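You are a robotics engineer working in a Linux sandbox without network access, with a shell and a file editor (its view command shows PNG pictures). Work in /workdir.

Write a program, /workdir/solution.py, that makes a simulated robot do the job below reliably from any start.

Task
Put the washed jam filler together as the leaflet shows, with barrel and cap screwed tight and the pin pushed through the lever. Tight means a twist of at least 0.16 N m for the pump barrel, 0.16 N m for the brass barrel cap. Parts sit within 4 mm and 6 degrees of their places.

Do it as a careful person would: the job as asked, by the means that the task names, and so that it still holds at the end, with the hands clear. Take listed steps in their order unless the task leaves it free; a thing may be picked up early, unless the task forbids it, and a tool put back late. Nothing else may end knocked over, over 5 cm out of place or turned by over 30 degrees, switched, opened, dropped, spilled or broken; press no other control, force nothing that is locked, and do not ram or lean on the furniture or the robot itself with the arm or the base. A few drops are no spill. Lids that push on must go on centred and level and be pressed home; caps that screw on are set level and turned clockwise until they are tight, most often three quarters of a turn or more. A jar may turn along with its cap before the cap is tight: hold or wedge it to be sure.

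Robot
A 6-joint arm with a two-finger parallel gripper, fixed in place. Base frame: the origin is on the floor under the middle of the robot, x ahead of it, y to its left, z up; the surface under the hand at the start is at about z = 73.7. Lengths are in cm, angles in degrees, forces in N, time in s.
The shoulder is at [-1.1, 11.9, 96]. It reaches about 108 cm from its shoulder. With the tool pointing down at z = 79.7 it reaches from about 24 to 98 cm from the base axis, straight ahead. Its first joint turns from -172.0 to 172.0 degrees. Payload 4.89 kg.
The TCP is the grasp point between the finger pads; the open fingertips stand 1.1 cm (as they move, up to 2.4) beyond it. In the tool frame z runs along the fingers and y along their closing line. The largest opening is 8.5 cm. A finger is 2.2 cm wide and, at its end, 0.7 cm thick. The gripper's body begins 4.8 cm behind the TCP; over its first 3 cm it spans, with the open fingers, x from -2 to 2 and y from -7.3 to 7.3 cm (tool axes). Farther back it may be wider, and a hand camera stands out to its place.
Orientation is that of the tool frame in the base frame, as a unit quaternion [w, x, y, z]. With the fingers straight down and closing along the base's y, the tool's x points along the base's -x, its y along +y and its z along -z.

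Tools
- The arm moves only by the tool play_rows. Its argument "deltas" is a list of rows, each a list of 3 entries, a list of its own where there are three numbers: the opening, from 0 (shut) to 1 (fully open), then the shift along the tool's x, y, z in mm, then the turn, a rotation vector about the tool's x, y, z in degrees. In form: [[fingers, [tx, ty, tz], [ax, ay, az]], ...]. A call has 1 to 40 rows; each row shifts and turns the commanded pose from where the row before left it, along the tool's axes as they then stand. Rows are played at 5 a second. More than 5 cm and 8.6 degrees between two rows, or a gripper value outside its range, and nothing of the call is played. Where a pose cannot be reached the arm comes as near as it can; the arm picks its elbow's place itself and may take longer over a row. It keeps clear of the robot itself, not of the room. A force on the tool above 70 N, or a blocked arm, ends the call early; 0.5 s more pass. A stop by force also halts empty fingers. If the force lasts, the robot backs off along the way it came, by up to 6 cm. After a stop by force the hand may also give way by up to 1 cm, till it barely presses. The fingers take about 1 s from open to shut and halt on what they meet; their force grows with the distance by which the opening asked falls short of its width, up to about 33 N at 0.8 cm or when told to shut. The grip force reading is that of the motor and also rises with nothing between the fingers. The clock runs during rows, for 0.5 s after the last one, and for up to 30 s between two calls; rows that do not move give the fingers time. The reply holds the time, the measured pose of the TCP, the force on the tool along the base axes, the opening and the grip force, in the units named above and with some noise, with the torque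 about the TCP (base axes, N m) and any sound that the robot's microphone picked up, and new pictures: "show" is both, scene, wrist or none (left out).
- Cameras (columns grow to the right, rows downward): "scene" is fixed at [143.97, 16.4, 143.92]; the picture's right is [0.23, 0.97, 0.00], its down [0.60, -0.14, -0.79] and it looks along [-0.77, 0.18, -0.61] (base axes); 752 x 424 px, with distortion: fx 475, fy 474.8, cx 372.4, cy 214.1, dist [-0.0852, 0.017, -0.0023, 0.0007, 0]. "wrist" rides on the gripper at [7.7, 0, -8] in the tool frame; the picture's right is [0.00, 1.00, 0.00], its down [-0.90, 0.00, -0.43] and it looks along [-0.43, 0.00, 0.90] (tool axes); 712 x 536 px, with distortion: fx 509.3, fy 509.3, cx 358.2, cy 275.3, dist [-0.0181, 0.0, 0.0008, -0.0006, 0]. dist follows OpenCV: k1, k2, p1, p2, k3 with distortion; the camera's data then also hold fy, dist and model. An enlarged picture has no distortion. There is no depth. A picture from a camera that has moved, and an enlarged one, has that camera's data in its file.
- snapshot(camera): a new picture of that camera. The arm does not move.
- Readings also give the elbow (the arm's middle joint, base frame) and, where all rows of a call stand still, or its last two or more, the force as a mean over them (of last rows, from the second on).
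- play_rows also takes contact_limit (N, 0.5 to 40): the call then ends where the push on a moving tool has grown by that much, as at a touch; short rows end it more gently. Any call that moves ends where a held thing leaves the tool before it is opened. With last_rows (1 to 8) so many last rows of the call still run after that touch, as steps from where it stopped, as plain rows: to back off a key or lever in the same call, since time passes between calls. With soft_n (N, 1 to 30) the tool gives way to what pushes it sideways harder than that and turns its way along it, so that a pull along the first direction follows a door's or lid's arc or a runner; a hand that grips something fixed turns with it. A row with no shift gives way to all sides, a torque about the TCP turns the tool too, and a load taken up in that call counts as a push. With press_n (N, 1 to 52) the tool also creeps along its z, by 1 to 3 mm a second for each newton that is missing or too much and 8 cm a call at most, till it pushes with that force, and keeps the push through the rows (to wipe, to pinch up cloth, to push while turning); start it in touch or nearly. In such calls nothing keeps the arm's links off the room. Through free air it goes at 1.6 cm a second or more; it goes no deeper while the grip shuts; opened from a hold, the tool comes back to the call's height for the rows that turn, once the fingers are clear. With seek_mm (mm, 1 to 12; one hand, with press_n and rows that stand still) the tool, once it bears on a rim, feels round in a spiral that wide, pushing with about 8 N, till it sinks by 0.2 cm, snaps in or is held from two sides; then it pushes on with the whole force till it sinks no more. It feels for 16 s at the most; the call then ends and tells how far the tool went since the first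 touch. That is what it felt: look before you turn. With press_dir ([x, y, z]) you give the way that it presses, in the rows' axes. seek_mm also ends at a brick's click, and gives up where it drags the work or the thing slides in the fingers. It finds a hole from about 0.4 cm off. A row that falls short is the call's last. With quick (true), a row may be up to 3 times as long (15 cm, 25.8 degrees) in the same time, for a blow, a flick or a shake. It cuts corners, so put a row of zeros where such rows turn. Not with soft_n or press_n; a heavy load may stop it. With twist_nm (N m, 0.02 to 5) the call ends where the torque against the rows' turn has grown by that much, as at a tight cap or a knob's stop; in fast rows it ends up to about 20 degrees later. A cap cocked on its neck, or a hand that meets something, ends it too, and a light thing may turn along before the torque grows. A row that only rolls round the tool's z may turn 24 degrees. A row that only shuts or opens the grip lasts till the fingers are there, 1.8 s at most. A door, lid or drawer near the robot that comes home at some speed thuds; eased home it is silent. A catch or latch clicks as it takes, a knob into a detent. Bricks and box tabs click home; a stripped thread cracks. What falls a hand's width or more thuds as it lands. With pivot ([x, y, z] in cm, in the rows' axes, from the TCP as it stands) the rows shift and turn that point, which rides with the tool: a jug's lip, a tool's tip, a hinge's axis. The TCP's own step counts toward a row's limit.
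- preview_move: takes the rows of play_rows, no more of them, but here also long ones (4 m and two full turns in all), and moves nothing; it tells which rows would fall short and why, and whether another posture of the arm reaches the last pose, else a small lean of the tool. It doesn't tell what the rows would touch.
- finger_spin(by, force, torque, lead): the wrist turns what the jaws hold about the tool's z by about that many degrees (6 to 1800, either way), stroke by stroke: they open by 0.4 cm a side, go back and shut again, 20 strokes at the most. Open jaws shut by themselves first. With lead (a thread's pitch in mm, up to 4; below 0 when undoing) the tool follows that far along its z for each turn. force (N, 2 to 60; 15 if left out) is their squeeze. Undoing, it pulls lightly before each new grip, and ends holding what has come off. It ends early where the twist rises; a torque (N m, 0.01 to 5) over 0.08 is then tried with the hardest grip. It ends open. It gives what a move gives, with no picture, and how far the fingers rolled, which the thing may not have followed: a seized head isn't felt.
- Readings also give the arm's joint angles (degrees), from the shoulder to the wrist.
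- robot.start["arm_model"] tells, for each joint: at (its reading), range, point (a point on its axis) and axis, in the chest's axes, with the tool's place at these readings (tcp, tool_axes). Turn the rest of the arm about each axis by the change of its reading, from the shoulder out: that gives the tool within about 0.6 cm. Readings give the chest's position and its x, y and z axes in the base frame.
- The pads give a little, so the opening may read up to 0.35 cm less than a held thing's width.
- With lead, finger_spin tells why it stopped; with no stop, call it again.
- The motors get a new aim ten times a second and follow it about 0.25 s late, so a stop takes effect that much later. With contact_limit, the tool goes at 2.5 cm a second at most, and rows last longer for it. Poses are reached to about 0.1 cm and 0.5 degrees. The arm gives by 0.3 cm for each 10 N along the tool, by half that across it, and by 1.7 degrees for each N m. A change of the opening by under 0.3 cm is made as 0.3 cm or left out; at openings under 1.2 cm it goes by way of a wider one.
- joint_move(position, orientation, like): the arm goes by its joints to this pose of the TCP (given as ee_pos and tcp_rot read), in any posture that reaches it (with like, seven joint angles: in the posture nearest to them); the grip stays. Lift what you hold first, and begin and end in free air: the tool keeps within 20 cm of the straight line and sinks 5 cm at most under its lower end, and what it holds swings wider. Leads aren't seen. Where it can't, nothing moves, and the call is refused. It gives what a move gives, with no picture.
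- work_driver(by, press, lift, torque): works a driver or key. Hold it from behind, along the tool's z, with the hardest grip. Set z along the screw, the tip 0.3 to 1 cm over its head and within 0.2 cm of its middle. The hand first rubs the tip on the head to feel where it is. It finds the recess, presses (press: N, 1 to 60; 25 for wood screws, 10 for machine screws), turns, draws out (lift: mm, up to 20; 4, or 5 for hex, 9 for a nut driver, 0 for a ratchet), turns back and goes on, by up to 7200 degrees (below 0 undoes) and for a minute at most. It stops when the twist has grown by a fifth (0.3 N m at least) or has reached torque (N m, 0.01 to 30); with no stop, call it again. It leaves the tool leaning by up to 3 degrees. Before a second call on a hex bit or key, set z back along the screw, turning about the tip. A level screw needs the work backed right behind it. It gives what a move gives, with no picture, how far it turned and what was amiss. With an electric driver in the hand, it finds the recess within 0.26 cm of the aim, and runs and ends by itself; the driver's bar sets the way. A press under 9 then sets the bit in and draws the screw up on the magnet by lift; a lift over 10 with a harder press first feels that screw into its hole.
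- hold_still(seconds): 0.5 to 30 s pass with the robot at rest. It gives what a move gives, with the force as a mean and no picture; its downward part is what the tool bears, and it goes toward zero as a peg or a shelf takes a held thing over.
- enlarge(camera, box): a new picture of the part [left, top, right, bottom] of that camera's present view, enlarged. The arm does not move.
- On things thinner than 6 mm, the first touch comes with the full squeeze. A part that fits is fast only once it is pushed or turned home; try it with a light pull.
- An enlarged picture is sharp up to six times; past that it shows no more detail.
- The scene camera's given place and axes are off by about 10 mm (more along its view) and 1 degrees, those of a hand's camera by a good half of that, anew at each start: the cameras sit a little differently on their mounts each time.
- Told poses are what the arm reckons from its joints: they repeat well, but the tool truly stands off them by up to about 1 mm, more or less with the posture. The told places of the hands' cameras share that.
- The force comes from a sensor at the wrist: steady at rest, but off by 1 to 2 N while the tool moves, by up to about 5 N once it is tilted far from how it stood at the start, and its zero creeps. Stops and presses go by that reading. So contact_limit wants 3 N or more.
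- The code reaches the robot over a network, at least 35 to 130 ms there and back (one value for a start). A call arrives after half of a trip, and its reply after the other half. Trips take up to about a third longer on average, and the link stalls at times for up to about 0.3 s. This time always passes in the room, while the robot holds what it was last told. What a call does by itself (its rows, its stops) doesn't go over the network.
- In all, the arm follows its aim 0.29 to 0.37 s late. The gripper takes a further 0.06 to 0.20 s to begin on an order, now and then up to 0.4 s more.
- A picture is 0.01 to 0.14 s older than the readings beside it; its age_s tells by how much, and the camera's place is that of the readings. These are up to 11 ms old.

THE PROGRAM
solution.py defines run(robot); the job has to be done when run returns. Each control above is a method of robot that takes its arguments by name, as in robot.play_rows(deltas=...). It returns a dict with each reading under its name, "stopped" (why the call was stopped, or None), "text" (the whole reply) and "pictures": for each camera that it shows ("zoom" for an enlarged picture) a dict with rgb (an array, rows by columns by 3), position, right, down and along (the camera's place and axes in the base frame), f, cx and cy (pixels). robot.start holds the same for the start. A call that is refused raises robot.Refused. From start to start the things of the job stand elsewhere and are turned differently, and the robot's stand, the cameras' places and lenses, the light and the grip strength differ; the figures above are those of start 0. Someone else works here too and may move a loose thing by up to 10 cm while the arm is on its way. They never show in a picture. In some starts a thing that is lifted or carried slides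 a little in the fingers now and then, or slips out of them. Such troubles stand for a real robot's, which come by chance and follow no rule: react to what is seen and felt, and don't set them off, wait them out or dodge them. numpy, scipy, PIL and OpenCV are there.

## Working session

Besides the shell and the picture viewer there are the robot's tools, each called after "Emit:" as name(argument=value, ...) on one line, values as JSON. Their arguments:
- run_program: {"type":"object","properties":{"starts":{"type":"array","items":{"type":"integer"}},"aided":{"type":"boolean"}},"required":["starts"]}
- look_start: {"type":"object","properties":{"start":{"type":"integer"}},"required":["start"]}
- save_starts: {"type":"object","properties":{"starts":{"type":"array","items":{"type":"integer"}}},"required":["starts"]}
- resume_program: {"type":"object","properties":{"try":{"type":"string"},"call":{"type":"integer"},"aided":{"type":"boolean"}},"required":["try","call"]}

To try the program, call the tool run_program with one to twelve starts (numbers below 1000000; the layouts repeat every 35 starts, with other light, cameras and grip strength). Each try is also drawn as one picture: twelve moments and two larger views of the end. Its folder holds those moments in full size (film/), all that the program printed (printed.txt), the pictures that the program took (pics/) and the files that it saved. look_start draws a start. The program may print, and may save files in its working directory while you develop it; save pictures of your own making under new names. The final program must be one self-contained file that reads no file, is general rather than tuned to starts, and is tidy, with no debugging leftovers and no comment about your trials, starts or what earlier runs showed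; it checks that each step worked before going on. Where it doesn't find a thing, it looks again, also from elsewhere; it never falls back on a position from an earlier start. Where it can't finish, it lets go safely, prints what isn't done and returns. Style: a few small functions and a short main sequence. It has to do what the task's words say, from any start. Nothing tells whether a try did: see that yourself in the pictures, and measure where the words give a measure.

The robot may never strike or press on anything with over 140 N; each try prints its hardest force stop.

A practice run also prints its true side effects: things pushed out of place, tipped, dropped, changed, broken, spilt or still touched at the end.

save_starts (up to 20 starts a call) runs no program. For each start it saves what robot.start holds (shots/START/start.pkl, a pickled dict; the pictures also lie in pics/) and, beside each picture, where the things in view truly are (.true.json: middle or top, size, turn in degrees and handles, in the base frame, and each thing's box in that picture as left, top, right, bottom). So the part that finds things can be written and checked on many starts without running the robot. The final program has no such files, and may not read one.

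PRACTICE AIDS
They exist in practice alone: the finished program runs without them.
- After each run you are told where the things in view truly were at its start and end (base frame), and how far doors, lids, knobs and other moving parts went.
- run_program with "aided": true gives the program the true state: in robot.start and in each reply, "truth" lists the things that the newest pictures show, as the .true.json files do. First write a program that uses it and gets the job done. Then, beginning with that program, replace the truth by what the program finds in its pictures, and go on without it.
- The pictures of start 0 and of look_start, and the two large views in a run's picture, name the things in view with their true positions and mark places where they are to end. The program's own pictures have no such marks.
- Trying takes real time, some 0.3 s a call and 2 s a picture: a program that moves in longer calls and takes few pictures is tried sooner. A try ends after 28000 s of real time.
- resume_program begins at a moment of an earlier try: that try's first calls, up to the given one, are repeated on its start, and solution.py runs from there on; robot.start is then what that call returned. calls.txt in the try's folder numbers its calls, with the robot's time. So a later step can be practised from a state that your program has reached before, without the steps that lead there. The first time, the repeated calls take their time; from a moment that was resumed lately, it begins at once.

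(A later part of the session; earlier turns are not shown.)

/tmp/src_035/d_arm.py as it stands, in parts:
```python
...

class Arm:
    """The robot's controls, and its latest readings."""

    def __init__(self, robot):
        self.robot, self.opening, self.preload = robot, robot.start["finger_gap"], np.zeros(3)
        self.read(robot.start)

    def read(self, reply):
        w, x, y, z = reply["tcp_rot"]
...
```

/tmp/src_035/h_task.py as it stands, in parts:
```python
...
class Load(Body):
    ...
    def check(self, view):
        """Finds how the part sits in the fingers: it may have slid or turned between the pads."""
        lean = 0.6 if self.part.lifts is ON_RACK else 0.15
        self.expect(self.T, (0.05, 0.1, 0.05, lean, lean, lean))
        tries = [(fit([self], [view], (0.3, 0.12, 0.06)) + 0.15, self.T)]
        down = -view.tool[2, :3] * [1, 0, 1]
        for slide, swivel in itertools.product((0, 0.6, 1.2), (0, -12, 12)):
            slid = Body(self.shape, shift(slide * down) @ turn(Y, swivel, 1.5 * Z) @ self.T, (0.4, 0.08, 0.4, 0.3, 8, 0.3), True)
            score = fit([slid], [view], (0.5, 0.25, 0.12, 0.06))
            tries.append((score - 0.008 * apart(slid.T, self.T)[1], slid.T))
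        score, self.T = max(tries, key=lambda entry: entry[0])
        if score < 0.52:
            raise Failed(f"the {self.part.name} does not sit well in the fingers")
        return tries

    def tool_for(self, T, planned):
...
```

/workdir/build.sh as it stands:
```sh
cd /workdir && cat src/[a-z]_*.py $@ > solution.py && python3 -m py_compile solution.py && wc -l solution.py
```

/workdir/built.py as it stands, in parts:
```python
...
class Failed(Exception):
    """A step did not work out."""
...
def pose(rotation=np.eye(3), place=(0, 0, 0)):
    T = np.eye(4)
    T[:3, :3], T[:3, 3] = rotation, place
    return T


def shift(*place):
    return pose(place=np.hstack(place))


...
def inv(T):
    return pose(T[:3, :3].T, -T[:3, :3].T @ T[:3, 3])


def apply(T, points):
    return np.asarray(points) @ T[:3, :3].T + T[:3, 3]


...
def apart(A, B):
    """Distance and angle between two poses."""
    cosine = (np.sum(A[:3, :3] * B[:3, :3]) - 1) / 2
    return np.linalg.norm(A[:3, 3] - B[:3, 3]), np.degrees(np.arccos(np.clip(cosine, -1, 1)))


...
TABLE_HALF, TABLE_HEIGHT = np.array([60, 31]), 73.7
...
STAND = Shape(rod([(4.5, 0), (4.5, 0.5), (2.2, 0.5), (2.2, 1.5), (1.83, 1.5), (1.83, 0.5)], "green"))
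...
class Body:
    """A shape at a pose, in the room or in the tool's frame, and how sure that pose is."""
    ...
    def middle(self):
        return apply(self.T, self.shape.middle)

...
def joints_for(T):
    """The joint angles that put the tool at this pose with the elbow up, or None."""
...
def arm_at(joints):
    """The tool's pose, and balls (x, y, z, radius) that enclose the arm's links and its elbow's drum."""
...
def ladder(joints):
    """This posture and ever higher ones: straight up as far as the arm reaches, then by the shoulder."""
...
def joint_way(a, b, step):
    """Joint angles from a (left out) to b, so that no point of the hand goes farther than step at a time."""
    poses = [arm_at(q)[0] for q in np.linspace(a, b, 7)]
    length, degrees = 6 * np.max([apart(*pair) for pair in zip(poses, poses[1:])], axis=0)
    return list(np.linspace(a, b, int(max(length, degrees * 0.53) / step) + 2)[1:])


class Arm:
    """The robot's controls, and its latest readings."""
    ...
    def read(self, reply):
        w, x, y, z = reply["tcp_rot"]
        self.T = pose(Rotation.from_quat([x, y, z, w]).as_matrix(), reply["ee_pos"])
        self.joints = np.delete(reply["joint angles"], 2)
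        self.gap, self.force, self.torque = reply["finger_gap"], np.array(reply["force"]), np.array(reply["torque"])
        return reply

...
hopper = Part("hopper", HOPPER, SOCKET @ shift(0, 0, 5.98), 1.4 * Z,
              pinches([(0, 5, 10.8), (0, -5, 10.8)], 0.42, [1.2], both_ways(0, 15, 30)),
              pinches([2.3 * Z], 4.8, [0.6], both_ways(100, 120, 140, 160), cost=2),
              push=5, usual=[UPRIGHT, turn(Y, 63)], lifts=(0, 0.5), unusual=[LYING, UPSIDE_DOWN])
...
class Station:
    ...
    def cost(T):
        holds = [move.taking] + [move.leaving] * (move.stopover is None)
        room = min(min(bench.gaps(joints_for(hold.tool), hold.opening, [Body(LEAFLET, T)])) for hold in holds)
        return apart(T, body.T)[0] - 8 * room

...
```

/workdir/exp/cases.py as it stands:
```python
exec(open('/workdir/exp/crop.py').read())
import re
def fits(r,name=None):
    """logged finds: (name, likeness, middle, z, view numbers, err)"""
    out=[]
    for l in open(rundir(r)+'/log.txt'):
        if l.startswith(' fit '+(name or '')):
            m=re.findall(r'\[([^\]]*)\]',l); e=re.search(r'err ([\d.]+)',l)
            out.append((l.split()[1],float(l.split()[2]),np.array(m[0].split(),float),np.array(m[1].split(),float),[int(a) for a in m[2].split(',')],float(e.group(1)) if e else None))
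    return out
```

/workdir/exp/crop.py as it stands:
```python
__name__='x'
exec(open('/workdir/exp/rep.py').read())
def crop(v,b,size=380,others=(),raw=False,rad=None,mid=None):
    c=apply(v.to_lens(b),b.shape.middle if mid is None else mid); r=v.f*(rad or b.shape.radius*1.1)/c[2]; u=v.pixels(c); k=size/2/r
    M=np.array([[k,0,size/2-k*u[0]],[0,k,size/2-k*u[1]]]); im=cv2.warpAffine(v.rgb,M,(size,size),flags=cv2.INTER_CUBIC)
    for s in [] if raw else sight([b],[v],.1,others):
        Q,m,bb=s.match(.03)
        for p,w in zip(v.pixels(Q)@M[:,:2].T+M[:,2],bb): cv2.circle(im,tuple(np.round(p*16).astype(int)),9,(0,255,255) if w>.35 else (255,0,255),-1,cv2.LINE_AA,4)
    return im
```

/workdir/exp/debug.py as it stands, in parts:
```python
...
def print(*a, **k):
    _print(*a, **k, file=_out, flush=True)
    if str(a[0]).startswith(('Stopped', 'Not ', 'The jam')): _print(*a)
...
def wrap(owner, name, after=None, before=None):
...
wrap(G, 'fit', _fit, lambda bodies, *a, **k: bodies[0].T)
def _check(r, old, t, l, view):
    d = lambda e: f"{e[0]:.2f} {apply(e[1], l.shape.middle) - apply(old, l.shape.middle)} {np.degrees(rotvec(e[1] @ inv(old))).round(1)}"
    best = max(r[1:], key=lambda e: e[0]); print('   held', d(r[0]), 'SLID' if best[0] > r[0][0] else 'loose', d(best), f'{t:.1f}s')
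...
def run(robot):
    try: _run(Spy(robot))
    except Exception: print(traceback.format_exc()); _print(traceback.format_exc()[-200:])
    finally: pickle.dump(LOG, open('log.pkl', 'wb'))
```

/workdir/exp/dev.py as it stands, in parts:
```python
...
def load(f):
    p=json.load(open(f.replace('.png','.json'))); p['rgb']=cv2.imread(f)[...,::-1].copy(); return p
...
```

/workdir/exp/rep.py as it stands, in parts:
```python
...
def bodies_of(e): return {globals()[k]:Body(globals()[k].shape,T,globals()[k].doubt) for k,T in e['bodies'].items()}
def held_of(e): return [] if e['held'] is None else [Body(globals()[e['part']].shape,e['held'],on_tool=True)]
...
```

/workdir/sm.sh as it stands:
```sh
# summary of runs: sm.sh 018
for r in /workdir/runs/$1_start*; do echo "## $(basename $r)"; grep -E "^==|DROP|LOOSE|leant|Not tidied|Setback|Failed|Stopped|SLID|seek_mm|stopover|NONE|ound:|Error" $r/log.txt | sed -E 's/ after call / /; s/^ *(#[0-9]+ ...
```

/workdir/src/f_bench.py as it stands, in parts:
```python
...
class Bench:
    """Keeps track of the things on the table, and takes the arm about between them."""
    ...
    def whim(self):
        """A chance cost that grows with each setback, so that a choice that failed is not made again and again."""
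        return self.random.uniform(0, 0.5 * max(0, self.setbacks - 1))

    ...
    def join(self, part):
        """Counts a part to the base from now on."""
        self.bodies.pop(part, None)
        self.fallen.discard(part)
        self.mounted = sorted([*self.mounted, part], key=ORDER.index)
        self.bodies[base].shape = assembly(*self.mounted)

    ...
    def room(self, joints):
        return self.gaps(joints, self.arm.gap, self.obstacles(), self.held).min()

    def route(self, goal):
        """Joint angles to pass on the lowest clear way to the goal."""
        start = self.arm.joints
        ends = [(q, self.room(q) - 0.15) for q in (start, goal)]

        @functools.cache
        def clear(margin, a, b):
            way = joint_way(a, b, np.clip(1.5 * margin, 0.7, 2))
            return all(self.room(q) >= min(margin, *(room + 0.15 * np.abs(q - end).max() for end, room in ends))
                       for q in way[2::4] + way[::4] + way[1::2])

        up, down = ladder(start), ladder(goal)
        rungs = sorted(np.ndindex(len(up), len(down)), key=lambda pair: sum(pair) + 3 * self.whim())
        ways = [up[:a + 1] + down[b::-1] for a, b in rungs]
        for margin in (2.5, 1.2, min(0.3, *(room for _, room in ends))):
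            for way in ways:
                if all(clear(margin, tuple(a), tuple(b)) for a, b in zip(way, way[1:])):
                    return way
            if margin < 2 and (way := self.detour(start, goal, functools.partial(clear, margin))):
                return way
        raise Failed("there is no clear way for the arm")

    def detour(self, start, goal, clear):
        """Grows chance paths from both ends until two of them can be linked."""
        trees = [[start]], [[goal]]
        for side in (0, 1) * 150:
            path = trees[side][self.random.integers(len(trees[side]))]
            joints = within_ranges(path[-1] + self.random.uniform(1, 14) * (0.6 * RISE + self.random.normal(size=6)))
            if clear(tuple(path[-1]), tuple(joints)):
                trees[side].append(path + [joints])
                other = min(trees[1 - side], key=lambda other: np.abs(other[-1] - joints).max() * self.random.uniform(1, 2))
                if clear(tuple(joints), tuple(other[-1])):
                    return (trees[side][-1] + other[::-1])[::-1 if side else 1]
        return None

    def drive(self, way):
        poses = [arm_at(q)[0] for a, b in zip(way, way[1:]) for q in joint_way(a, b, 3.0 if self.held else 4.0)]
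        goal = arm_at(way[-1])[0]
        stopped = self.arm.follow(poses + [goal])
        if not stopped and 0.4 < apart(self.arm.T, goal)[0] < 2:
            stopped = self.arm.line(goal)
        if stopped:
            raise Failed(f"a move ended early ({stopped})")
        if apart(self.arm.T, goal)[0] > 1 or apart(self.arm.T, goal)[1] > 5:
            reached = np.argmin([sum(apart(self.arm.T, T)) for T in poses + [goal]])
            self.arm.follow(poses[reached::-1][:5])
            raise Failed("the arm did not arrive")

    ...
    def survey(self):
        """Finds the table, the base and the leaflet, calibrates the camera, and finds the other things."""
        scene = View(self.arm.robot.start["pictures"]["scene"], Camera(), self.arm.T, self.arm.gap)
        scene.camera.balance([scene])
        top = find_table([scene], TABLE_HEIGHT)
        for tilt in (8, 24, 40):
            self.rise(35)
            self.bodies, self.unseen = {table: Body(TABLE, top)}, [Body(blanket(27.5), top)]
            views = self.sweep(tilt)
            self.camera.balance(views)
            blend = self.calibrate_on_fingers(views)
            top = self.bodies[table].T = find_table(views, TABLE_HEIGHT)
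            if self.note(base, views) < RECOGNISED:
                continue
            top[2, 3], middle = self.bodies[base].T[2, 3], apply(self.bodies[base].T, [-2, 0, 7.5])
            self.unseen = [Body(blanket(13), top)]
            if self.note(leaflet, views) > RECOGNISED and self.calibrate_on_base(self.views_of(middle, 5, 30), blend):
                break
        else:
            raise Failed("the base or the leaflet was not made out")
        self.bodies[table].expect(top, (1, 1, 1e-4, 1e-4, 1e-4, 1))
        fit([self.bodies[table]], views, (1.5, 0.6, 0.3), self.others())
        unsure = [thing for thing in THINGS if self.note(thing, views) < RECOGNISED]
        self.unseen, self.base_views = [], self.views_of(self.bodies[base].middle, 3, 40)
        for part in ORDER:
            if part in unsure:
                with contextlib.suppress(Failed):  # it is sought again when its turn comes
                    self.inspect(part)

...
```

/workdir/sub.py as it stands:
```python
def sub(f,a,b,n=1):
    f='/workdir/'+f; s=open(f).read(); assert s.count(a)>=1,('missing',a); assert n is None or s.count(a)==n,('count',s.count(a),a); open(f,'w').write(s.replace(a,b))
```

```bash
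cd /workdir && ./build.sh && head -20 exp/dev.py && cat > exp/carry.py <<'E'
exec(open('/workdir/exp/cases.py').read())
def carries(pats):
  for pat in pats:
    for d in sorted(glob.glob(f'runs/{pat}*')):
        L=pickle.load(open(d+'/log.pkl','rb'))
        for a,b in zip(L,L[1:]):
            if a['held'] is not None and b['held'] is not None and sum(apart(a['tool'],b['tool']))>5: yield d[5:],a,b
class R: start=pickle.load(open(f'/workdir/shots/0/start.pkl','rb'))
B=Bench(Arm(R))
def setup(a):
    B.bodies=bodies_of(a); B.mounted=[]
    for p in a['mounted']: B.join(globals()[p])
    B.arm.T=a['tool']; B.arm.gap=a['gap']; B.arm.joints=joints_for(a['tool']); B.held=held_of(a)[0]; B.held.part=globals()[a['part']]
def stats(way):
    qs=[q for x,y in zip(way,way[1:]) for q in joint_way(x,y,3.0)]
    loads=[Body(B.held.shape,arm_at(q)[0]@B.held.T) for q in qs]
    h=np.array([l.foot for l in loads])-B.bodies[table].T[2,3]
    ins=np.min(TABLE_HALF-np.abs(apply(inv(B.bodies[table].T),[l.middle for l in loads])[:,:2]),axis=1)
    return len(qs),h.mean(),h.max(),ins.min(),np.mean(ins<3),min(B.room(q) for q in qs[2:-2] or qs)
if sys.argv[1:]:
  S=collections.defaultdict(list)
  for r,a,b in carries(sys.argv[1:]):
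    setup(a); goal=joints_for(b['tool'])
    if goal is None or B.arm.joints is None: continue
    t=time.time()
    try: s=stats(B.route(goal))
    except Failed: print('FAIL',r,a['part']); continue
    S[a['part']].append([*s,time.time()-t])
    if s[2]>30 or s[3]<0: print(r,a['n'],a['part'],np.round(s,1))
  print('part rows meanH maxH minInside shareEdge room time')
  for k,v in S.items(): print(k,len(v),np.mean(v,0).round(2))
E
time python3 exp/carry.py 038 037_start4
```

```text
1921 solution.py
import glob as _g
exec(compile(''.join(open(f).read() for f in sorted(_g.glob('/workdir/src/[a-z]_*.py'))),'/workdir/built.py','exec'))
open('/workdir/built.py','w').write(''.join(open(f).read() for f in sorted(_g.glob('/workdir/src/[a-z]_*.py'))))
import pickle, json, glob, sys, time
sys.path.insert(0,'/workdir')
from show import grid
from tab import D
np.set_printoptions(precision=2,suppress=True,linewidth=170)
def load(f):
    p=json.load(open(f.replace('.png','.json'))); p['rgb']=cv2.imread(f)[...,::-1].copy(); return p
def draw(v,bodies,up=1,others=()):
    im=cv2.resize(v.rgb,None,fx=up,fy=up,interpolation=cv2.INTER_CUBIC)
    for s in sight(bodies,[v],.1,others):
        Q,m,b=s.match(.03)
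        for u,bb in zip(v.px(Q) if 0 else v.pixels(Q),b): cv2.circle(im,tuple(np.round(((u+.5)*up-.5)*16).astype(int)),14,(0,255,255) if bb>.35 else (255,0,255),-1,cv2.LINE_AA,4)
    return im
TN=dict(pan='black drip pan',nozzle='filling nozzle',valve='red valve',spring='pump spring',barrel='pump barrel',piston='white piston',cap='brass barrel cap',lever='pump lever',pin='pivot pin',hopper='jam hopper',lid='orange hopper lid',base='jam filler base',leaflet='jam filler leaflet',rack='green drying rack',stand='green hopper stand')
def calibrated(s,run='007'):
    pics=pickle.load(open(f'runs/{run}_start{s}/survey.pkl','rb'))[2]
    cam=Body(None,np.eye(4),[.6]*3+[.3]*3); views=[View(p,cam,8.5) for p in pics[:-1]]
038_start29 69 pan [56.  17.  31.6 -2.6  0.5  1.5]
038_start29 475 lid [22.  19.7 31.4 23.1  0.   3. ]
038_start30 84 pan [40.  23.3 44.9  6.   0.   1.8]
038_start30 315 cap [17.  19.7 30.3  9.   0.   3. ]
038_start31 49 pan [49.  29.1 56.   1.   0.3  2.6]
038_start31 74 nozzle [35.  20.  35.8  9.1  0.   3. ]
038_start31 415 lever [28.  18.6 31.5 14.6  0.   2.9]
038_start31 441 pin [53.  21.7 37.   7.6  0.   3. ]
038_start31 493 lid [23.  19.7 31.4 17.9  0.   3. ]
038_start32 387 lever [34.  20.3 37.4 10.3  0.   3. ]
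038_start32 465 lid [22.  20.  31.3 19.4  0.   3. ]
038_start33 93 nozzle [42.  19.8 36.3  7.7  0.   1.7]
038_start34 83 pan [40.  23.5 44.8 10.   0.   2. ]
037_start447 49 pan [50.  21.2 43.9  1.7  0.2  1.5]
037_start447 75 nozzle [34.  21.8 40.6  6.3  0.   1.7]
037_start468 49 pan [37.  23.3 44.8  6.8  0.   2.4]
037_start468 74 nozzle [55.  35.3 62.6  9.1  0.   2.7]
037_start468 316 cap [22.  22.3 36.2 20.   0.   2.6]
037_start471 190 barrel [26.  18.6 30.8 16.2  0.   3. ]
037_start471 270 piston [28.  23.2 39.3 17.5  0.   3. ]
037_start471 295 cap [24.  22.8 36.4 12.9  0.   3. ]
037_start471 437 hopper [32.  22.6 39.4 11.9  0.   3. ]
037_start482 49 pan [59.  33.5 64.8  5.6  0.   3. ]
037_start482 75 nozzle [34.  21.8 40.5  6.5  0.   1.7]
037_start482 189 barrel [27.  18.4 30.9 13.   0.   2.5]
037_start482 461 pin [51.  34.5 50.9  9.2  0.   2. ]
part rows meanH maxH minInside shareEdge room time
pan 11 [37.27 17.96 34.09  6.31  0.11  2.04  5.46]
nozzle 13 [33.38 16.26 28.34  7.45  0.    2.08  0.36]
valve 11 [12.55  9.46 14.07 14.77  0.    2.13  0.1 ]
spring 11 [15.82 10.57 15.78 15.05  0.01  2.19  0.14]
barrel 24 [23.54  9.18 15.7  17.09  0.    2.8   0.28]
piston 10 [16.   14.15 21.85 13.25  0.    2.87  0.13]
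cap 10 [17.8  17.14 26.78 14.91  0.    2.86  0.14]
lever 10 [27.7  16.83 26.95 13.74  0.    2.77  0.21]
pin 11 [26.18 15.33 23.44 10.7   0.01  2.35  1.08]
hopper 10 [14.8  11.44 17.81 23.28  0.    2.64  0.15]
lid 10 [21.6  17.81 27.8  20.81  0.    2.9   0.15]
real	1m34.605s
user	1m34.607s
sys	0m0.144s
```

```bash
cd /workdir && cp -r src /tmp/src_038 && python3 - <<'E'
from sub import sub
sub('src/d_arm.py','''class Arm:''','''def straight_way(a, b):
    """Joint angles between a and b that keep the TCP on the straight line, as far as it is in reach."""
    poses = [arm_at(q)[0] for q in np.linspace(a, b, 6)]
    places = np.linspace(poses[0][:3, 3], poses[-1][:3, 3], 6)
    return [q for T, place in zip(poses[1:-1], places[1:]) if (q := joints_for(pose(T[:3, :3], place))) is not None]


class Arm:''')
sub('src/f_bench.py','''        rungs = sorted(np.ndindex(len(up), len(down)), key=lambda pair: sum(pair) + 3 * self.whim())
        ways = [up[:a + 1] + down[b::-1] for a, b in rungs]
        for margin in (2.5, 1.2, min(0.3, *(room for _, room in ends))):
            for way in ways:
                if all(clear(margin, tuple(a), tuple(b)) for a, b in zip(way, way[1:])):
                    return way
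''','''        rungs = sorted(np.ndindex(len(up), len(down)), key=lambda pair: sum(pair) + 3 * self.whim())
        ways = [up[:a + 1] + middle + down[b::-1] for a, b in rungs for middle in ([straight_way(up[a], down[b])] if self.held else []) + [[]]]
        if self.held:
            ways.sort(key=lambda way: max(arm_at(q)[0][2, 3] for q in way) + len(way) * 0.0)
        for margin in (2.5, 1.2, min(0.3, *(room for _, room in ends)))[bool(self.held):]:
            for way in ways:
                if all(clear(margin, tuple(a), tuple(b)) for a, b in zip(way, way[1:])):
                    return way
''')
E
time python3 exp/carry.py 038 037_start4
```

```text
038_start29 69 pan [56.  17.  31.6 -2.6  0.5  1.5]
038_start30 84 pan [40.  23.3 44.9  6.   0.   1.8]
038_start31 49 pan [49.  29.1 56.   1.   0.3  2.6]
038_start31 441 pin [53.  21.7 37.   7.6  0.   3. ]
038_start34 83 pan [40.  23.5 44.8 10.   0.   2. ]
037_start447 49 pan [50.  21.2 43.9  1.7  0.2  1.5]
037_start468 49 pan [37.  23.3 44.8  6.8  0.   2.4]
037_start468 74 nozzle [55.  35.3 62.6  9.1  0.   2.7]
037_start482 49 pan [59.  33.5 64.8  5.6  0.   3. ]
037_start482 461 pin [51.  34.5 50.9  9.2  0.   2. ]
part rows meanH maxH minInside shareEdge room time
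pan 11 [37.27 17.96 34.09  6.31  0.11  2.04  8.42]
nozzle 13 [29.85 12.29 18.34  7.3   0.01  1.88  0.95]
valve 11 [12.    8.2  10.43 14.56  0.    2.23  0.57]
spring 11 [16.55  9.28 11.64 15.08  0.01  2.03  0.66]
barrel 24 [20.25  5.84  7.78 17.64  0.    1.74  0.59]
piston 10 [17.8  12.97 15.81 13.83  0.    1.78  0.68]
cap 10 [17.3  14.06 18.58 15.51  0.    1.74  0.67]
lever 10 [29.5  16.26 20.45 14.04  0.    1.59  0.77]
pin 11 [25.64 14.91 22.62 10.85  0.01  2.03  1.59]
hopper 10 [15.    9.44 11.42 22.74  0.    1.75  0.68]
lid 10 [24.   17.32 21.07 19.33  0.    1.6   0.7 ]
real	3m6.294s
user	3m5.193s
sys	0m0.149s
```

```bash
cd /workdir && cp /tmp/src_038/f_bench.py src/ && python3 - <<'E'
from sub import sub
s=open('src/f_bench.py').read()
a=s.index('        up, down = ladder(start), ladder(goal)\n'); b=s.index('        raise Failed("there is no clear way for the arm")')
s=s[:a]+'''        def cost(option):
            up, down, margin = option
            height = max(arm_at(rungs[-1])[0][2, 3] for rungs in (up, down))
            return height + len(up + down) + 9 * self.whim() - (5 if self.held else 99) * margin

        climbs = [[rungs[:k + 1] for k in range(len(rungs))] for rungs in (ladder(start), ladder(goal))]
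        for margins in ([2.5, 1.2], [min(0.3, *(room for _, room in ends))]):
            for up, down, margin in sorted(itertools.product(*climbs, margins), key=cost):
                for across in [straight_way(up[-1], down[-1]), []] if self.held else [[]]:
                    way = up + across + down[::-1]
                    if all(clear(margin, tuple(a), tuple(b)) for a, b in zip(way, way[1:])):
                        return way
            if way := self.detour(start, goal, functools.partial(clear, margins[-1])):
                return way
'''+s[b:]
open('src/f_bench.py','w').write(s)
sub('src/f_bench.py','''"""Joint angles to pass on the lowest clear way to the goal."""''','''"""Joint angles to pass on a clear way to the goal. A load is kept low, so that it can't fall far."""''')
sub('src/f_bench.py','3.0 if self.held else 4.0','2.0 if self.held else 4.0')
E
time python3 exp/carry.py 038 037_start4; python3 - <<'E'
exec(open('/workdir/exp/dev.py').read())
q=np.array([30,20,100,120,90,0.])
t=time.time()
for _ in range(256): arm_at(q)
print(time.time()-t)
E
```

```text
038_start30 84 pan [40.  23.3 44.9  6.   0.   1.8]
038_start31 49 pan [40.  20.4 34.1  0.   0.4  3. ]
038_start31 441 pin [48.  31.9 56.6 14.   0.   1.5]
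038_start32 49 pan [27.  13.4 22.5 -2.7  0.3  3. ]
038_start34 83 pan [40.  23.5 44.8 10.   0.   2. ]
037_start46 74 nozzle [35.  18.2 31.9  2.9  0.   2.6]
037_start468 49 pan [37.  23.3 44.8  6.8  0.   2.4]
037_start471 410 pin [58.  34.8 49.1 11.6  0.   2.7]
037_start482 461 pin [32.  27.  44.7 12.9  0.   1.5]
part rows meanH maxH minInside shareEdge room time
pan 11 [29.73 14.26 25.44  7.89  0.06  2.3  14.2 ]
nozzle 13 [28.08 11.55 16.13  7.33  0.    2.04  0.84]
valve 11 [12.55  8.4  10.6  14.58  0.02  2.3   0.21]
spring 11 [17.36  9.82 12.54 15.07  0.02  2.35  0.33]
barrel 24 [21.88  6.89 10.27 17.72  0.    2.67  0.36]
piston 10 [15.8  12.04 17.65 14.    0.    2.33  0.41]
cap 10 [17.5  14.58 21.28 15.58  0.    2.83  0.44]
lever 10 [29.9  16.18 22.25 14.54  0.    2.67  0.57]
pin 11 [23.82 16.01 25.22 10.62  0.01  2.14  2.22]
hopper 10 [14.7   9.33 11.94 23.18  0.    2.23  0.4 ]
lid 10 [22.9  16.75 22.3  19.34  0.    2.61  0.59]
0.052568912506103516
real	3m51.258s
user	3m50.810s
sys	0m0.147s
```

```bash
cd /workdir && python3 - <<'E'
from sub import sub
f='src/f_bench.py'
sub(f,'        def clear(margin, a, b):\n','        def linked(margin, a, b):\n')
sub(f,'''        def cost(option):
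            up, down, margin = option''','''        def clear(margin, *way):
            return all(linked(margin, tuple(a), tuple(b)) for a, b in zip(way, way[1:]))

        def cost(option):
            up, down, margin = option''')
sub(f,'''                for across in [straight_way(up[-1], down[-1]), []] if self.held else [[]]:
                    way = up + across + down[::-1]
                    if all(clear(margin, tuple(a), tuple(b)) for a, b in zip(way, way[1:])):
                        return way
''','''                if clear(margin, *up) and clear(margin, *down):
                    for across in [straight_way(up[-1], down[-1]), []] if self.held else [[]]:
                        if clear(margin, up[-1], *across, down[-1]):
                            return up + across + down[::-1]
''')
sub(f,'clear(tuple(path[-1]), tuple(joints))','clear(path[-1], joints)')
sub(f,'clear(tuple(joints), tuple(other[-1]))','clear(joints, other[-1])')
E
time python3 exp/carry.py 038 | tail -12
```

```text
part rows meanH maxH minInside shareEdge room time
pan 6 [31.83 16.9  29.96  4.88  0.11  2.28  1.48]
nozzle 8 [27.5  10.93 14.55  8.48  0.    2.02  0.83]
valve 6 [12.83  8.35 11.15 16.1   0.    2.21  0.21]
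spring 6 [14.83  9.43 11.27 16.17  0.    2.43  0.29]
barrel 12 [21.17  6.48  9.4  20.98  0.    2.76  0.3 ]
piston 5 [15.6  11.55 17.26 10.78  0.    2.39  0.36]
cap 5 [17.   14.57 21.32 15.58  0.    2.83  0.44]
lever 5 [30.   16.49 22.51 12.11  0.    2.77  0.62]
pin 5 [22.8  15.36 25.05  9.24  0.01  2.36  0.64]
hopper 5 [12.8   8.69 10.64 26.74  0.    2.07  0.33]
lid 5 [22.2  16.55 22.31 19.82  0.    2.58  0.56]
real	0m37.717s
user	0m37.865s
sys	0m0.087s
```

```bash
cd /workdir && grep -h "fit stand\|fit hopper" runs/03[378]*/log.txt | grep -B1 "fit stand" | grep -v '^--' | cut -c1-75 | paste - - | head -24; python3 - <<'E'
from sub import sub
sub('src/h_task.py','''        return tries
''','')
sub('exp/debug.py','''def _check(r, old, t, l, view):
''','''TRIES = []
wrap(G, 'fit', lambda r, _, t, bodies, *a, **k: TRIES.append((r, bodies[0].T)))
def _check(r, old, t, l, view):
    r = TRIES[-10:]; r = [(r[0][0] + .15, r[0][1])] + [(s - .008 * apart(T, r[0][1])[1], T) for s, T in r[1:]]; TRIES.clear()
''')
E
```

```text
 fit hopper 0.93 [46.19 64.72 80.18] z[0. 0. 1.] [3, 5, 7, 9, 11, 13, 15, 1	 fit stand 0.20 [50.86 80.87 74.54] z[ 0. -0.  1.] [3, 5, 7, 9, 11, 13, 15,
 fit hopper 0.83 [42.56 39.44 80.05] z[0. 0. 1.] [3, 5, 7, 9, 11, 13, 15, 1	 fit stand 1.02 [50.12 54.29 74.8 ] z[-0. -0.  1.] [3, 5, 7, 9, 11, 13, 15,
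 fit hopper 0.86 [48.14 17.16 79.76] z[ 0. -0.  1.] [3, 5, 7, 9, 11, 13, 15	 fit stand 0.99 [64.93 16.13 74.5 ] z[-0. -0.  1.] [3, 5, 7, 9, 11, 13, 15,
 fit hopper 0.82 [37.34 69.13 79.75] z[ 0. -0.  1.] [3, 5, 7, 9, 11, 13, 15	 fit stand 0.17 [42.56 81.25 74.45] z[ 0. -0.  1.] [3, 5, 7, 9, 11, 13, 15,
 fit hopper 0.93 [64.22 13.59 80.38] z[ 0. -0.  1.] [3, 5, 7, 9, 11, 13, 16	 fit stand 0.20 [86.99 19.89 74.45] z[0. 0. 1.] [3, 5, 7, 9, 11, 13, 16, 18
 fit hopper 0.81 [66.27 -0.84 80.96] z[ 0. -0.  1.] [3, 5, 7, 9, 11, 13, 15	 fit stand 0.95 [72.18 11.53 75.49] z[ 0. -0.  1.] [3, 5, 7, 9, 11, 13, 15,
 fit hopper 0.90 [41.65 57.24 78.99] z[0. 0. 1.] [3, 5, 7, 9, 11, 13, 15, 1	 fit stand 0.98 [39.63 63.37 73.83] z[-0.    0.01  1.  ] [3, 5, 7, 9, 11, 1
 fit hopper 0.92 [46.31 64.71 81.52] z[ 0. -0.  1.] [3, 5, 7, 9, 11, 13, 15	 fit stand 0.19 [62.91 83.59 74.46] z[-0.  0.  1.] [3, 5, 7, 9, 11, 13, 15,
 fit hopper 0.93 [46.2  64.72 80.16] z[ 0. -0.  1.] [3, 5, 7, 9, 11, 13, 15	 fit stand 0.20 [50.89 80.84 74.51] z[-0.  0.  1.] [3, 5, 7, 9, 11, 13, 15,
 fit hopper 0.96 [46.39 64.65 79.83] z[-0.  0.  1.] [3, 5, 7, 9, 11, 13, 15	 fit stand 0.25 [51.19 80.82 74.15] z[0. 0. 1.] [3, 5, 7, 9, 11, 13, 15, 17
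 fit hopper 0.94 [46.34 64.81 80.11] z[0. 0. 1.] [3, 5, 7, 9, 11, 13, 15, 1	 fit stand 0.14 [49.7  88.95 74.48] z[-0. -0.  1.] [3, 5, 7, 9, 11, 13, 15,
 fit hopper 0.83 [35.61 37.05 79.59] z[ 0. -0.  1.] [3, 5, 7, 9, 11, 13, 15	 fit stand 1.09 [41.68 54.6  74.28] z[-0. -0.  1.] [3, 5, 7, 9, 11, 13, 15,
 fit hopper 0.80 [66.28 -0.82 80.97] z[ 0. -0.  1.] [3, 5, 7, 9, 11, 13, 15	 fit stand 1.02 [72.15 11.58 75.7 ] z[-0. -0.  1.] [3, 5, 7, 9, 11, 13, 15,
 fit hopper 0.89 [41.66 57.25 78.99] z[0. 0. 1.] [3, 5, 7, 9, 11, 13, 15, 1	 fit stand 0.97 [39.66 63.37 73.74] z[-0.  0.  1.] [3, 5, 7, 9, 11, 13, 15,
 fit hopper 0.94 [46.32 64.75 79.9 ] z[ 0. -0.  1.] [3, 5, 7, 9, 11, 13, 15	 fit stand 0.17 [50.42 84.99 74.23] z[-0.  0.  1.] [3, 5, 7, 9, 11, 13, 15,
 fit hopper 0.91 [46.31 64.71 81.52] z[ 0. -0.  1.] [3, 5, 7, 9, 11, 13, 15	 fit stand 0.17 [50.35 84.84 75.76] z[0. 0. 1.] [3, 5, 7, 9, 11, 13, 15, 17
 fit hopper 0.90 [26.19 46.34 81.39] z[-0.  0.  1.] [3, 5, 7, 9, 11, 13, 15	 fit stand 0.13 [38.67 72.96 75.81] z[-0.  0.  1.] [3, 5, 7, 9, 11, 13, 15,
 fit hopper 0.91 [58.89  5.96 79.69] z[-0. -0.  1.] [3, 5, 7, 9, 11, 13, 15	 fit stand 1.01 [61.96 13.76 74.48] z[-0. -0.  1.] [3, 5, 7, 9, 11, 13, 15,
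 fit hopper 0.86 [52.44 63.44 80.02] z[-0. -0.  1.] [3, 5, 7, 9, 11, 13, 15	 fit stand 0.18 [68.35 75.83 74.35] z[0. 0. 1.] [3, 5, 7, 9, 11, 13, 15, 17
 fit hopper 0.89 [ 61.18 -46.84  79.93] z[-0.  0.  1.] [3, 5, 7, 9, 11, 13,	 fit stand 0.15 [ 49.36 -24.72  74.18] z[-0. -0.  1.] [3, 5, 7, 9, 11, 13, 
 fit hopper 0.88 [49.56 48.59 80.14] z[ 0. -0.  1.] [3, 5, 7, 9, 11, 13, 15	 fit stand 0.18 [64.8  64.56 74.38] z[ 0. -0.  1.] [3, 5, 7, 9, 11, 13, 15,
 fit hopper 0.91 [71.08 19.18 80.92] z[-0.  0.  1.] [3, 5, 7, 9, 11, 13, 15	 fit stand 0.18 [90.06 17.62 75.29] z[-0. -0.  1.] [3, 5, 7, 9, 11, 13, 15,
```

```bash
cd /workdir && python3 - <<'E'
from sub import sub
sub('src/f_bench.py','''        self.unseen, self.base_views = [], self.views_of''','''        if stand in unsure and hopper not in unsure:  # the hopper stands on it and hides it
            self.bodies[stand] = Body(STAND, shift(self.bodies[hopper].middle[:2], top[2, 3]))
        self.unseen, self.base_views = [], self.views_of''')
E
./build.sh exp/debug.py
```

```text
2012 solution.py
```

Emit:
run_program(starts=[63,68,1015,1016,1017,1018,1019,1020])

```text
start 63: the simulator could not run this start; take another

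start 68: the program ran to its end; ended at 1544 s after 604 calls; force stops 0; side effects: none; picture: runs/039_start68/film.png
truly, at the start (base frame, cm): jam filler base middle [29.3, 67.2, 82.5], turned -169.0 degrees; black drip pan middle [7.8, 53.2, 74.3], turned -151.0 degrees; filling nozzle middle [65.8, 70.0, 75.1], turned -122.0 degrees; red valve middle [11.5, 62.2, 75.0], turned 39.0 degrees; pump spring middle [-3.6, 82.6, 75.2], turned 21.0 degrees; white piston middle [-7.8, 57.8, 76.2], turned -96.0 degrees; pump lever middle [46.4, 68.1, 74.3], turned -90.0 degrees; pivot pin middle [72.2, 77.5, 74.1], turned 23.0 degrees; jam hopper middle [49.6, 48.7, 79.9], turned -153.0 degrees; orange hopper lid middle [68.8, 49.5, 75.0], turned -26.0 degrees; pump barrel middle [10.4, 76.7, 75.8], turned -169.0 degrees; brass barrel cap middle [-0.4, 73.3, 74.2], turned 83.0 degrees; green hopper stand middle [49.6, 48.7, 74.1], turned -153.0 degrees
truly, at the end (base frame, cm): jam filler base middle [29.2, 67.2, 82.5], turned -169.0 degrees; black drip pan middle [25.4, 76.4, 75.5], turned -169.0 degrees; filling nozzle middle [25.7, 74.7, 77.8], turned -169.0 degrees; white piston middle [27.3, 66.4, 87.0], turned -131.0 degrees; pump lever middle [27.5, 66.6, 90.4], turned -170.0 degrees; pivot pin middle [34.5, 68.8, 90.4], turned -171.0 degrees; jam hopper middle [29.1, 57.2, 85.4], turned -135.0 degrees; orange hopper lid middle [29.1, 57.2, 92.3], turned 0.0 degrees; pump barrel middle [27.3, 66.5, 82.9], turned 60.0 degrees; brass barrel cap middle [27.3, 66.5, 86.2], turned 63.0 degrees; jam filler leaflet middle [1.1, 37.8, 86.6], turned 176.0 degrees
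The jam filler is put together.

start 1015: the program ran to its end; ended at 1439 s after 588 calls; force stops 0; side effects: none; picture: runs/039_start1015/film.png
truly, at the start (base frame, cm): jam filler base middle [72.3, 34.6, 82.7], turned 127.0 degrees; black drip pan middle [43.0, 67.5, 74.4], turned -149.0 degrees; filling nozzle middle [94.5, 27.6, 75.2], turned 121.0 degrees; red valve middle [55.0, 60.6, 75.1], turned -129.0 degrees; pump spring middle [38.0, 60.8, 75.3], turned -99.0 degrees; white piston middle [51.9, 34.8, 76.3], turned 46.0 degrees; pump lever middle [90.4, 14.5, 76.1], turned 125.0 degrees; pivot pin middle [89.3, -3.2, 74.3], turned -43.0 degrees; jam hopper middle [61.2, 8.8, 79.5], turned -87.0 degrees; orange hopper lid middle [75.3, -0.4, 75.2], turned 137.0 degrees; pump barrel middle [57.0, 44.9, 76.0], turned 106.0 degrees; brass barrel cap middle [67.9, 52.5, 74.4], turned -33.0 degrees; jam filler leaflet middle [29.3, 37.7, 86.8], turned 130.0 degrees
truly, at the end (base frame, cm): jam filler base middle [72.3, 34.6, 82.7], turned 127.0 degrees; black drip pan middle [78.9, 42.2, 75.6], turned 127.0 degrees; filling nozzle middle [77.6, 41.0, 77.9], turned 125.0 degrees; white piston middle [70.8, 36.0, 87.1], turned 38.0 degrees; pump lever middle [70.9, 35.8, 90.6], turned 128.0 degrees; pivot pin middle [76.1, 30.6, 90.6], turned 117.0 degrees; jam hopper middle [63.2, 30.3, 85.5], turned -73.0 degrees; orange hopper lid middle [63.2, 30.2, 92.5], turned 169.0 degrees; pump barrel middle [70.8, 36.0, 83.1], turned -95.0 degrees; brass barrel cap middle [70.8, 36.0, 86.3], turned -53.0 degrees; green hopper stand middle [73.5, 14.0, 74.2], turned 130.0 degrees; green drying rack middle [94.8, 18.6, 74.8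], turned 125.0 degrees
The jam filler is put together.

start 1016: the program ran to its end; ended at 1083 s after 463 calls; force stops 0; side effects: none; picture: runs/039_start1016/film.png
truly, at the start (base frame, cm): jam filler base middle [47.1, -67.9, 83.0], turned -136.0 degrees; black drip pan middle [37.2, -86.3, 74.7], turned 148.0 degrees; filling nozzle middle [70.4, -30.3, 75.0], turned 90.0 degrees; red valve middle [32.6, -57.2, 75.4], turned -142.0 degrees; pump spring middle [29.3, -79.2, 75.6], turned 90.0 degrees; white piston middle [28.2, -91.9, 76.7], turned 4.0 degrees; pump lever middle [61.6, -41.8, 76.0], turned -61.0 degrees; pivot pin middle [71.9, -39.2, 74.6], turned 59.0 degrees; jam hopper middle [69.7, -64.9, 80.3], turned -132.0 degrees; orange hopper lid middle [78.4, -48.7, 75.5], turned -133.0 degrees; pump barrel middle [25.0, -70.6, 76.3], turned -117.0 degrees; brass barrel cap middle [13.5, -90.6, 74.7], turned 126.0 degrees; green drying rack middle [59.3, -42.9, 75.2], turned -142.0 degrees; green hopper stand middle [69.7, -64.9, 74.5], turned -132.0 degrees
truly, at the end (base frame, cm): jam filler base middle [47.1, -67.9, 83.0], turned -136.0 degrees; black drip pan middle [38.9, -62.3, 75.9], turned -136.0 degrees; filling nozzle middle [40.1, -63.5, 78.2], turned -136.0 degrees; white piston middle [45.9, -69.5, 87.5], turned 15.0 degrees; pump lever middle [46.1, -69.4, 90.9], turned -136.0 degrees; pivot pin middle [50.7, -63.7, 90.9], turned -136.0 degrees; jam hopper middle [52.5, -76.4, 85.9], turned -148.0 degrees; orange hopper lid middle [52.6, -76.4, 92.8], turned -157.0 degrees; pump barrel middle [45.9, -69.6, 83.4], turned 95.0 degrees; brass barrel cap middle [45.9, -69.6, 86.7], turned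 140.0 degrees
The jam filler is put together.

start 1017: the program ran to its end; ended at 1199 s after 480 calls; force stops 0; side effects: none; picture: runs/039_start1017/film.png
truly, at the start (base frame, cm): jam filler base middle [34.9, 68.2, 83.9], turned 178.0 degrees; black drip pan middle [6.8, 52.5, 75.6], turned -79.0 degrees; filling nozzle middle [52.3, 65.4, 75.9], turned -95.0 degrees; red valve middle [20.2, 77.3, 76.3], turned -89.0 degrees; pump spring middle [10.3, 72.0, 76.5], turned -77.0 degrees; white piston middle [-0.5, 64.6, 77.6], turned -41.0 degrees; pump lever middle [65.1, 77.5, 76.0], turned 55.0 degrees; pivot pin middle [60.7, 58.1, 75.5], turned 165.0 degrees; jam hopper middle [46.7, 39.0, 80.7], turned 153.0 degrees; orange hopper lid middle [75.4, 44.6, 76.4], turned -166.0 degrees; pump barrel middle [19.7, 64.6, 77.2], turned 41.0 degrees; brass barrel cap middle [3.0, 72.9, 75.6], turned 103.0 degrees
truly, at the end (base frame, cm): jam filler base middle [34.9, 68.2, 83.9], turned 178.0 degrees; black drip pan middle [33.3, 77.9, 76.8], turned -2.0 degrees; filling nozzle middle [33.3, 76.2, 79.2], turned 177.0 degrees; white piston middle [32.9, 67.9, 88.4], turned -70.0 degrees; pump lever middle [33.1, 67.9, 91.8], turned 178.0 degrees; pivot pin middle [40.4, 68.5, 91.8], turned 178.0 degrees; jam hopper middle [32.6, 58.3, 86.8], turned 172.0 degrees; orange hopper lid middle [32.5, 58.2, 93.7], turned -131.0 degrees; pump barrel middle [32.9, 67.9, 84.3], turned -171.0 degrees; brass barrel cap middle [32.9, 67.9, 87.6], turned 90.0 degrees; green hopper stand middle [50.3, 57.5, 75.4], turned 170.0 degrees; green drying rack middle [56.4, 74.9, 76.1], turned 179.0 degrees
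The jam filler is put together.

start 1018: the program ran to its end; ended at 1706 s after 688 calls; force stops 0; side effects: none; picture: runs/039_start1018/film.png
truly, at the start (base frame, cm): jam filler base middle [17.1, 72.9, 82.6], turned -173.0 degrees; black drip pan middle [-5.9, 84.7, 74.3], turned 142.0 degrees; filling nozzle middle [33.9, 92.2, 74.6], turned -71.0 degrees; red valve middle [3.7, 77.7, 75.0], turned 136.0 degrees; pump spring middle [4.0, 62.5, 75.2], turned 154.0 degrees; white piston middle [-2.8, 75.2, 76.3], turned 86.0 degrees; pump lever middle [49.5, 77.6, 74.8], turned -157.0 degrees; pivot pin middle [56.9, 87.6, 74.2], turned 16.0 degrees; jam hopper middle [43.0, 54.4, 77.7], turned 49.0 degrees; orange hopper lid middle [54.6, 61.8, 75.1], turned 109.0 degrees; pump barrel middle [-4.2, 65.7, 75.9], turned -111.0 degrees; brass barrel cap middle [-17.0, 75.6, 74.3], turned -29.0 degrees; green hopper stand middle [36.0, 64.0, 74.1], turned -169.0 degrees; jam filler leaflet middle [-3.6, 45.5, 86.7], turned -176.0 degrees
truly, at the end (base frame, cm): jam filler base middle [17.1, 73.0, 82.6], turned -173.0 degrees; black drip pan middle [14.0, 82.4, 75.5], turned -174.0 degrees; filling nozzle middle [14.2, 80.7, 77.9], turned -177.0 degrees; white piston middle [15.2, 72.4, 87.1], turned 69.0 degrees; pump lever middle [15.4, 72.3, 90.5], turned -173.0 degrees; pivot pin middle [22.5, 74.1, 90.5], turned -172.0 degrees; jam hopper middle [16.3, 62.9, 85.5], turned 161.0 degrees; orange hopper lid middle [16.2, 62.9, 92.4], turned 129.0 degrees; pump barrel middle [15.2, 72.4, 83.0], turned 5.0 degrees; brass barrel cap middle [15.2, 72.4, 86.3], turned -47.0 degrees; green hopper stand middle [36.0, 64.0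, 74.1], turned -169.0 degrees; green drying rack middle [41.3, 80.6, 74.8], turned -176.0 degrees
The jam filler is put together.

start 1019: the program ran to its end; ended at 1221 s after 494 calls; force stops 0; side effects: none; picture: runs/039_start1019/film.png
truly, at the start (base frame, cm): jam filler base middle [25.8, 61.5, 82.5], turned 177.0 degrees; black drip pan middle [-6.7, 59.8, 74.2], turned 60.0 degrees; filling nozzle middle [65.6, 69.9, 74.5], turned -17.0 degrees; red valve middle [37.9, 57.9, 74.9], turned 110.0 degrees; pump spring middle [21.0, 35.6, 75.1], turned 53.0 degrees; white piston middle [11.7, 58.9, 76.2], turned -5.0 degrees; pump lever middle [52.1, 70.5, 74.9], turned 106.0 degrees; pivot pin middle [40.0, 68.5, 74.1], turned 43.0 degrees; jam hopper middle [45.2, 37.8, 79.3], turned 86.0 degrees; orange hopper lid middle [62.6, 46.3, 75.0], turned -135.0 degrees; pump barrel middle [9.3, 73.2, 75.8], turned -110.0 degrees; brass barrel cap middle [-11.8, 68.6, 74.2], turned 86.0 degrees; green hopper stand middle [42.7, 49.3, 74.0], turned 177.0 degrees
truly, at the end (base frame, cm): jam filler base middle [25.8, 61.5, 82.5], turned 177.0 degrees; black drip pan middle [24.2, 71.4, 75.4], turned -3.0 degrees; filling nozzle middle [24.2, 69.6, 77.8], turned 11.0 degrees; white piston middle [23.8, 61.2, 87.0], turned -23.0 degrees; pump lever middle [23.9, 61.2, 90.4], turned 178.0 degrees; pivot pin middle [31.3, 61.8, 90.4], turned -2.0 degrees; jam hopper middle [23.3, 51.7, 85.3], turned 115.0 degrees; orange hopper lid middle [23.3, 51.6, 92.3], turned -110.0 degrees; pump barrel middle [23.8, 61.2, 82.9], turned 52.0 degrees; brass barrel cap middle [23.8, 61.2, 86.2], turned 54.0 degrees; green hopper stand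 middle [42.7, 49.3, 74.0], turned 177.0 degrees; green drying rack middle [52.9, 68.1, 74.7], turned 170.0 degrees
The jam filler is put together.

start 1020: the program ran to its end; ended at 1372 s after 557 calls; force stops 0; side effects: none; picture: runs/039_start1020/film.png
truly, at the start (base frame, cm): jam filler base middle [36.3, 58.8, 82.3], turned 177.0 degrees; black drip pan middle [-2.5, 55.3, 74.1], turned -97.0 degrees; filling nozzle middle [56.7, 60.5, 74.9], turned -5.0 degrees; red valve middle [8.4, 64.7, 74.8], turned -94.0 degrees; pump spring middle [6.5, 51.2, 75.0], turned -130.0 degrees; white piston middle [18.7, 46.5, 76.0], turned 149.0 degrees; pump lever middle [78.9, 59.6, 74.5], turned -46.0 degrees; pivot pin middle [68.5, 74.1, 74.0], turned -96.0 degrees; jam hopper middle [52.8, 41.7, 79.7], turned 169.0 degrees; orange hopper lid middle [74.1, 42.1, 74.8], turned 4.0 degrees; pump barrel middle [15.1, 60.0, 75.6], turned 87.0 degrees; brass barrel cap middle [13.0, 74.4, 74.0], turned -72.0 degrees; green hopper stand middle [52.8, 41.7, 73.9], turned 169.0 degrees
truly, at the end (base frame, cm): jam filler base middle [36.3, 58.8, 82.3], turned 177.0 degrees; black drip pan middle [34.8, 68.5, 75.3], turned 177.0 degrees; filling nozzle middle [34.7, 66.9, 77.6], turned 178.0 degrees; white piston middle [34.3, 58.5, 86.8], turned -148.0 degrees; pump lever middle [34.5, 58.5, 90.3], turned 177.0 degrees; pivot pin middle [41.8, 59.0, 90.3], turned 176.0 degrees; jam hopper middle [33.8, 49.0, 85.2], turned -176.0 degrees; orange hopper lid middle [33.8, 48.9, 92.2], turned 28.0 degrees; pump barrel middle [34.3, 58.5, 82.7], turned 177.0 degrees; brass barrel cap middle [34.3, 58.5, 86.0], turned -80.0 degrees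; jam filler leaflet middle [4.0, 34.2, 86.5], turned 173.0 degrees
The jam filler is put together.
```

```bash
cd /workdir && ./sm.sh 039
```

```text
## 039_start1015
pan 37|#57 SEEK the tool went since the first touch: [-0.1, 0.05, -0.34] stopped in row 8: it sank and bears again, o|nozzle 67|valve 95|the valve gone.|spring 140|barrel 165|stopover|piston 263|cap 288|lever 369|2x LOOSE lever|pin 474|SLIP|hopper 535|lid 561|
## 039_start1016
pan 37|nozzle 63|valve 90|spring 115|barrel 140|stopover|piston 240|cap 265|lever 355|pin 381|hopper 410|lid 436|
## 039_start1017
pan 37|nozzle 63|valve 89|spring 114|barrel 139|2x stopover|piston 268|cap 293|lever 374|pin 401|hopper 427|lid 453|
## 039_start1018
pan 37|nozzle 62|valve 89|spring 114|#133 SEEK the tool went since the first touch: [-0.27, -0.25, 0.01]|#143 SEEK the tool went since the first touch: [0.13, -0.36, -0.03]|#153 SEEK the tool went since the first touch: [-0.13, -0.42, 0.01] stopped in row 8: it sank and bears again,|the spring does not go in.|barrel 193|2x stopover|piston 319|the piston did not come up.|SLIP|cap 410|lever 492|SLIP|stopover|pin 589|stopover|hopper 635|lid 661|
## 039_start1019
pan 37|nozzle 63|valve 89|spring 115|the arm did not arrive.|barrel 155|stopover|piston 257|cap 282|lever 365|pin 391|the fingers missed the pin.|hopper 441|lid 467|
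## 039_start1020
pan 103|nozzle 129|valve 156|SLID 0.77 [0.04 0.02 0.65] [-0.   0.3  0. ] 0.3s|spring 181|barrel 206|stopover|piston 306|cap 331|lever 412|NONE|pin 464|hopper 490|lid 516|
## 039_start68
pan 37|nozzle 63|valve 91|spring 116|barrel 141|stopover|piston 269|cap 294|lever 379|LOOSE lever|stopover|pin 471|NONE|stopover|hopper 537|lid 563|
```

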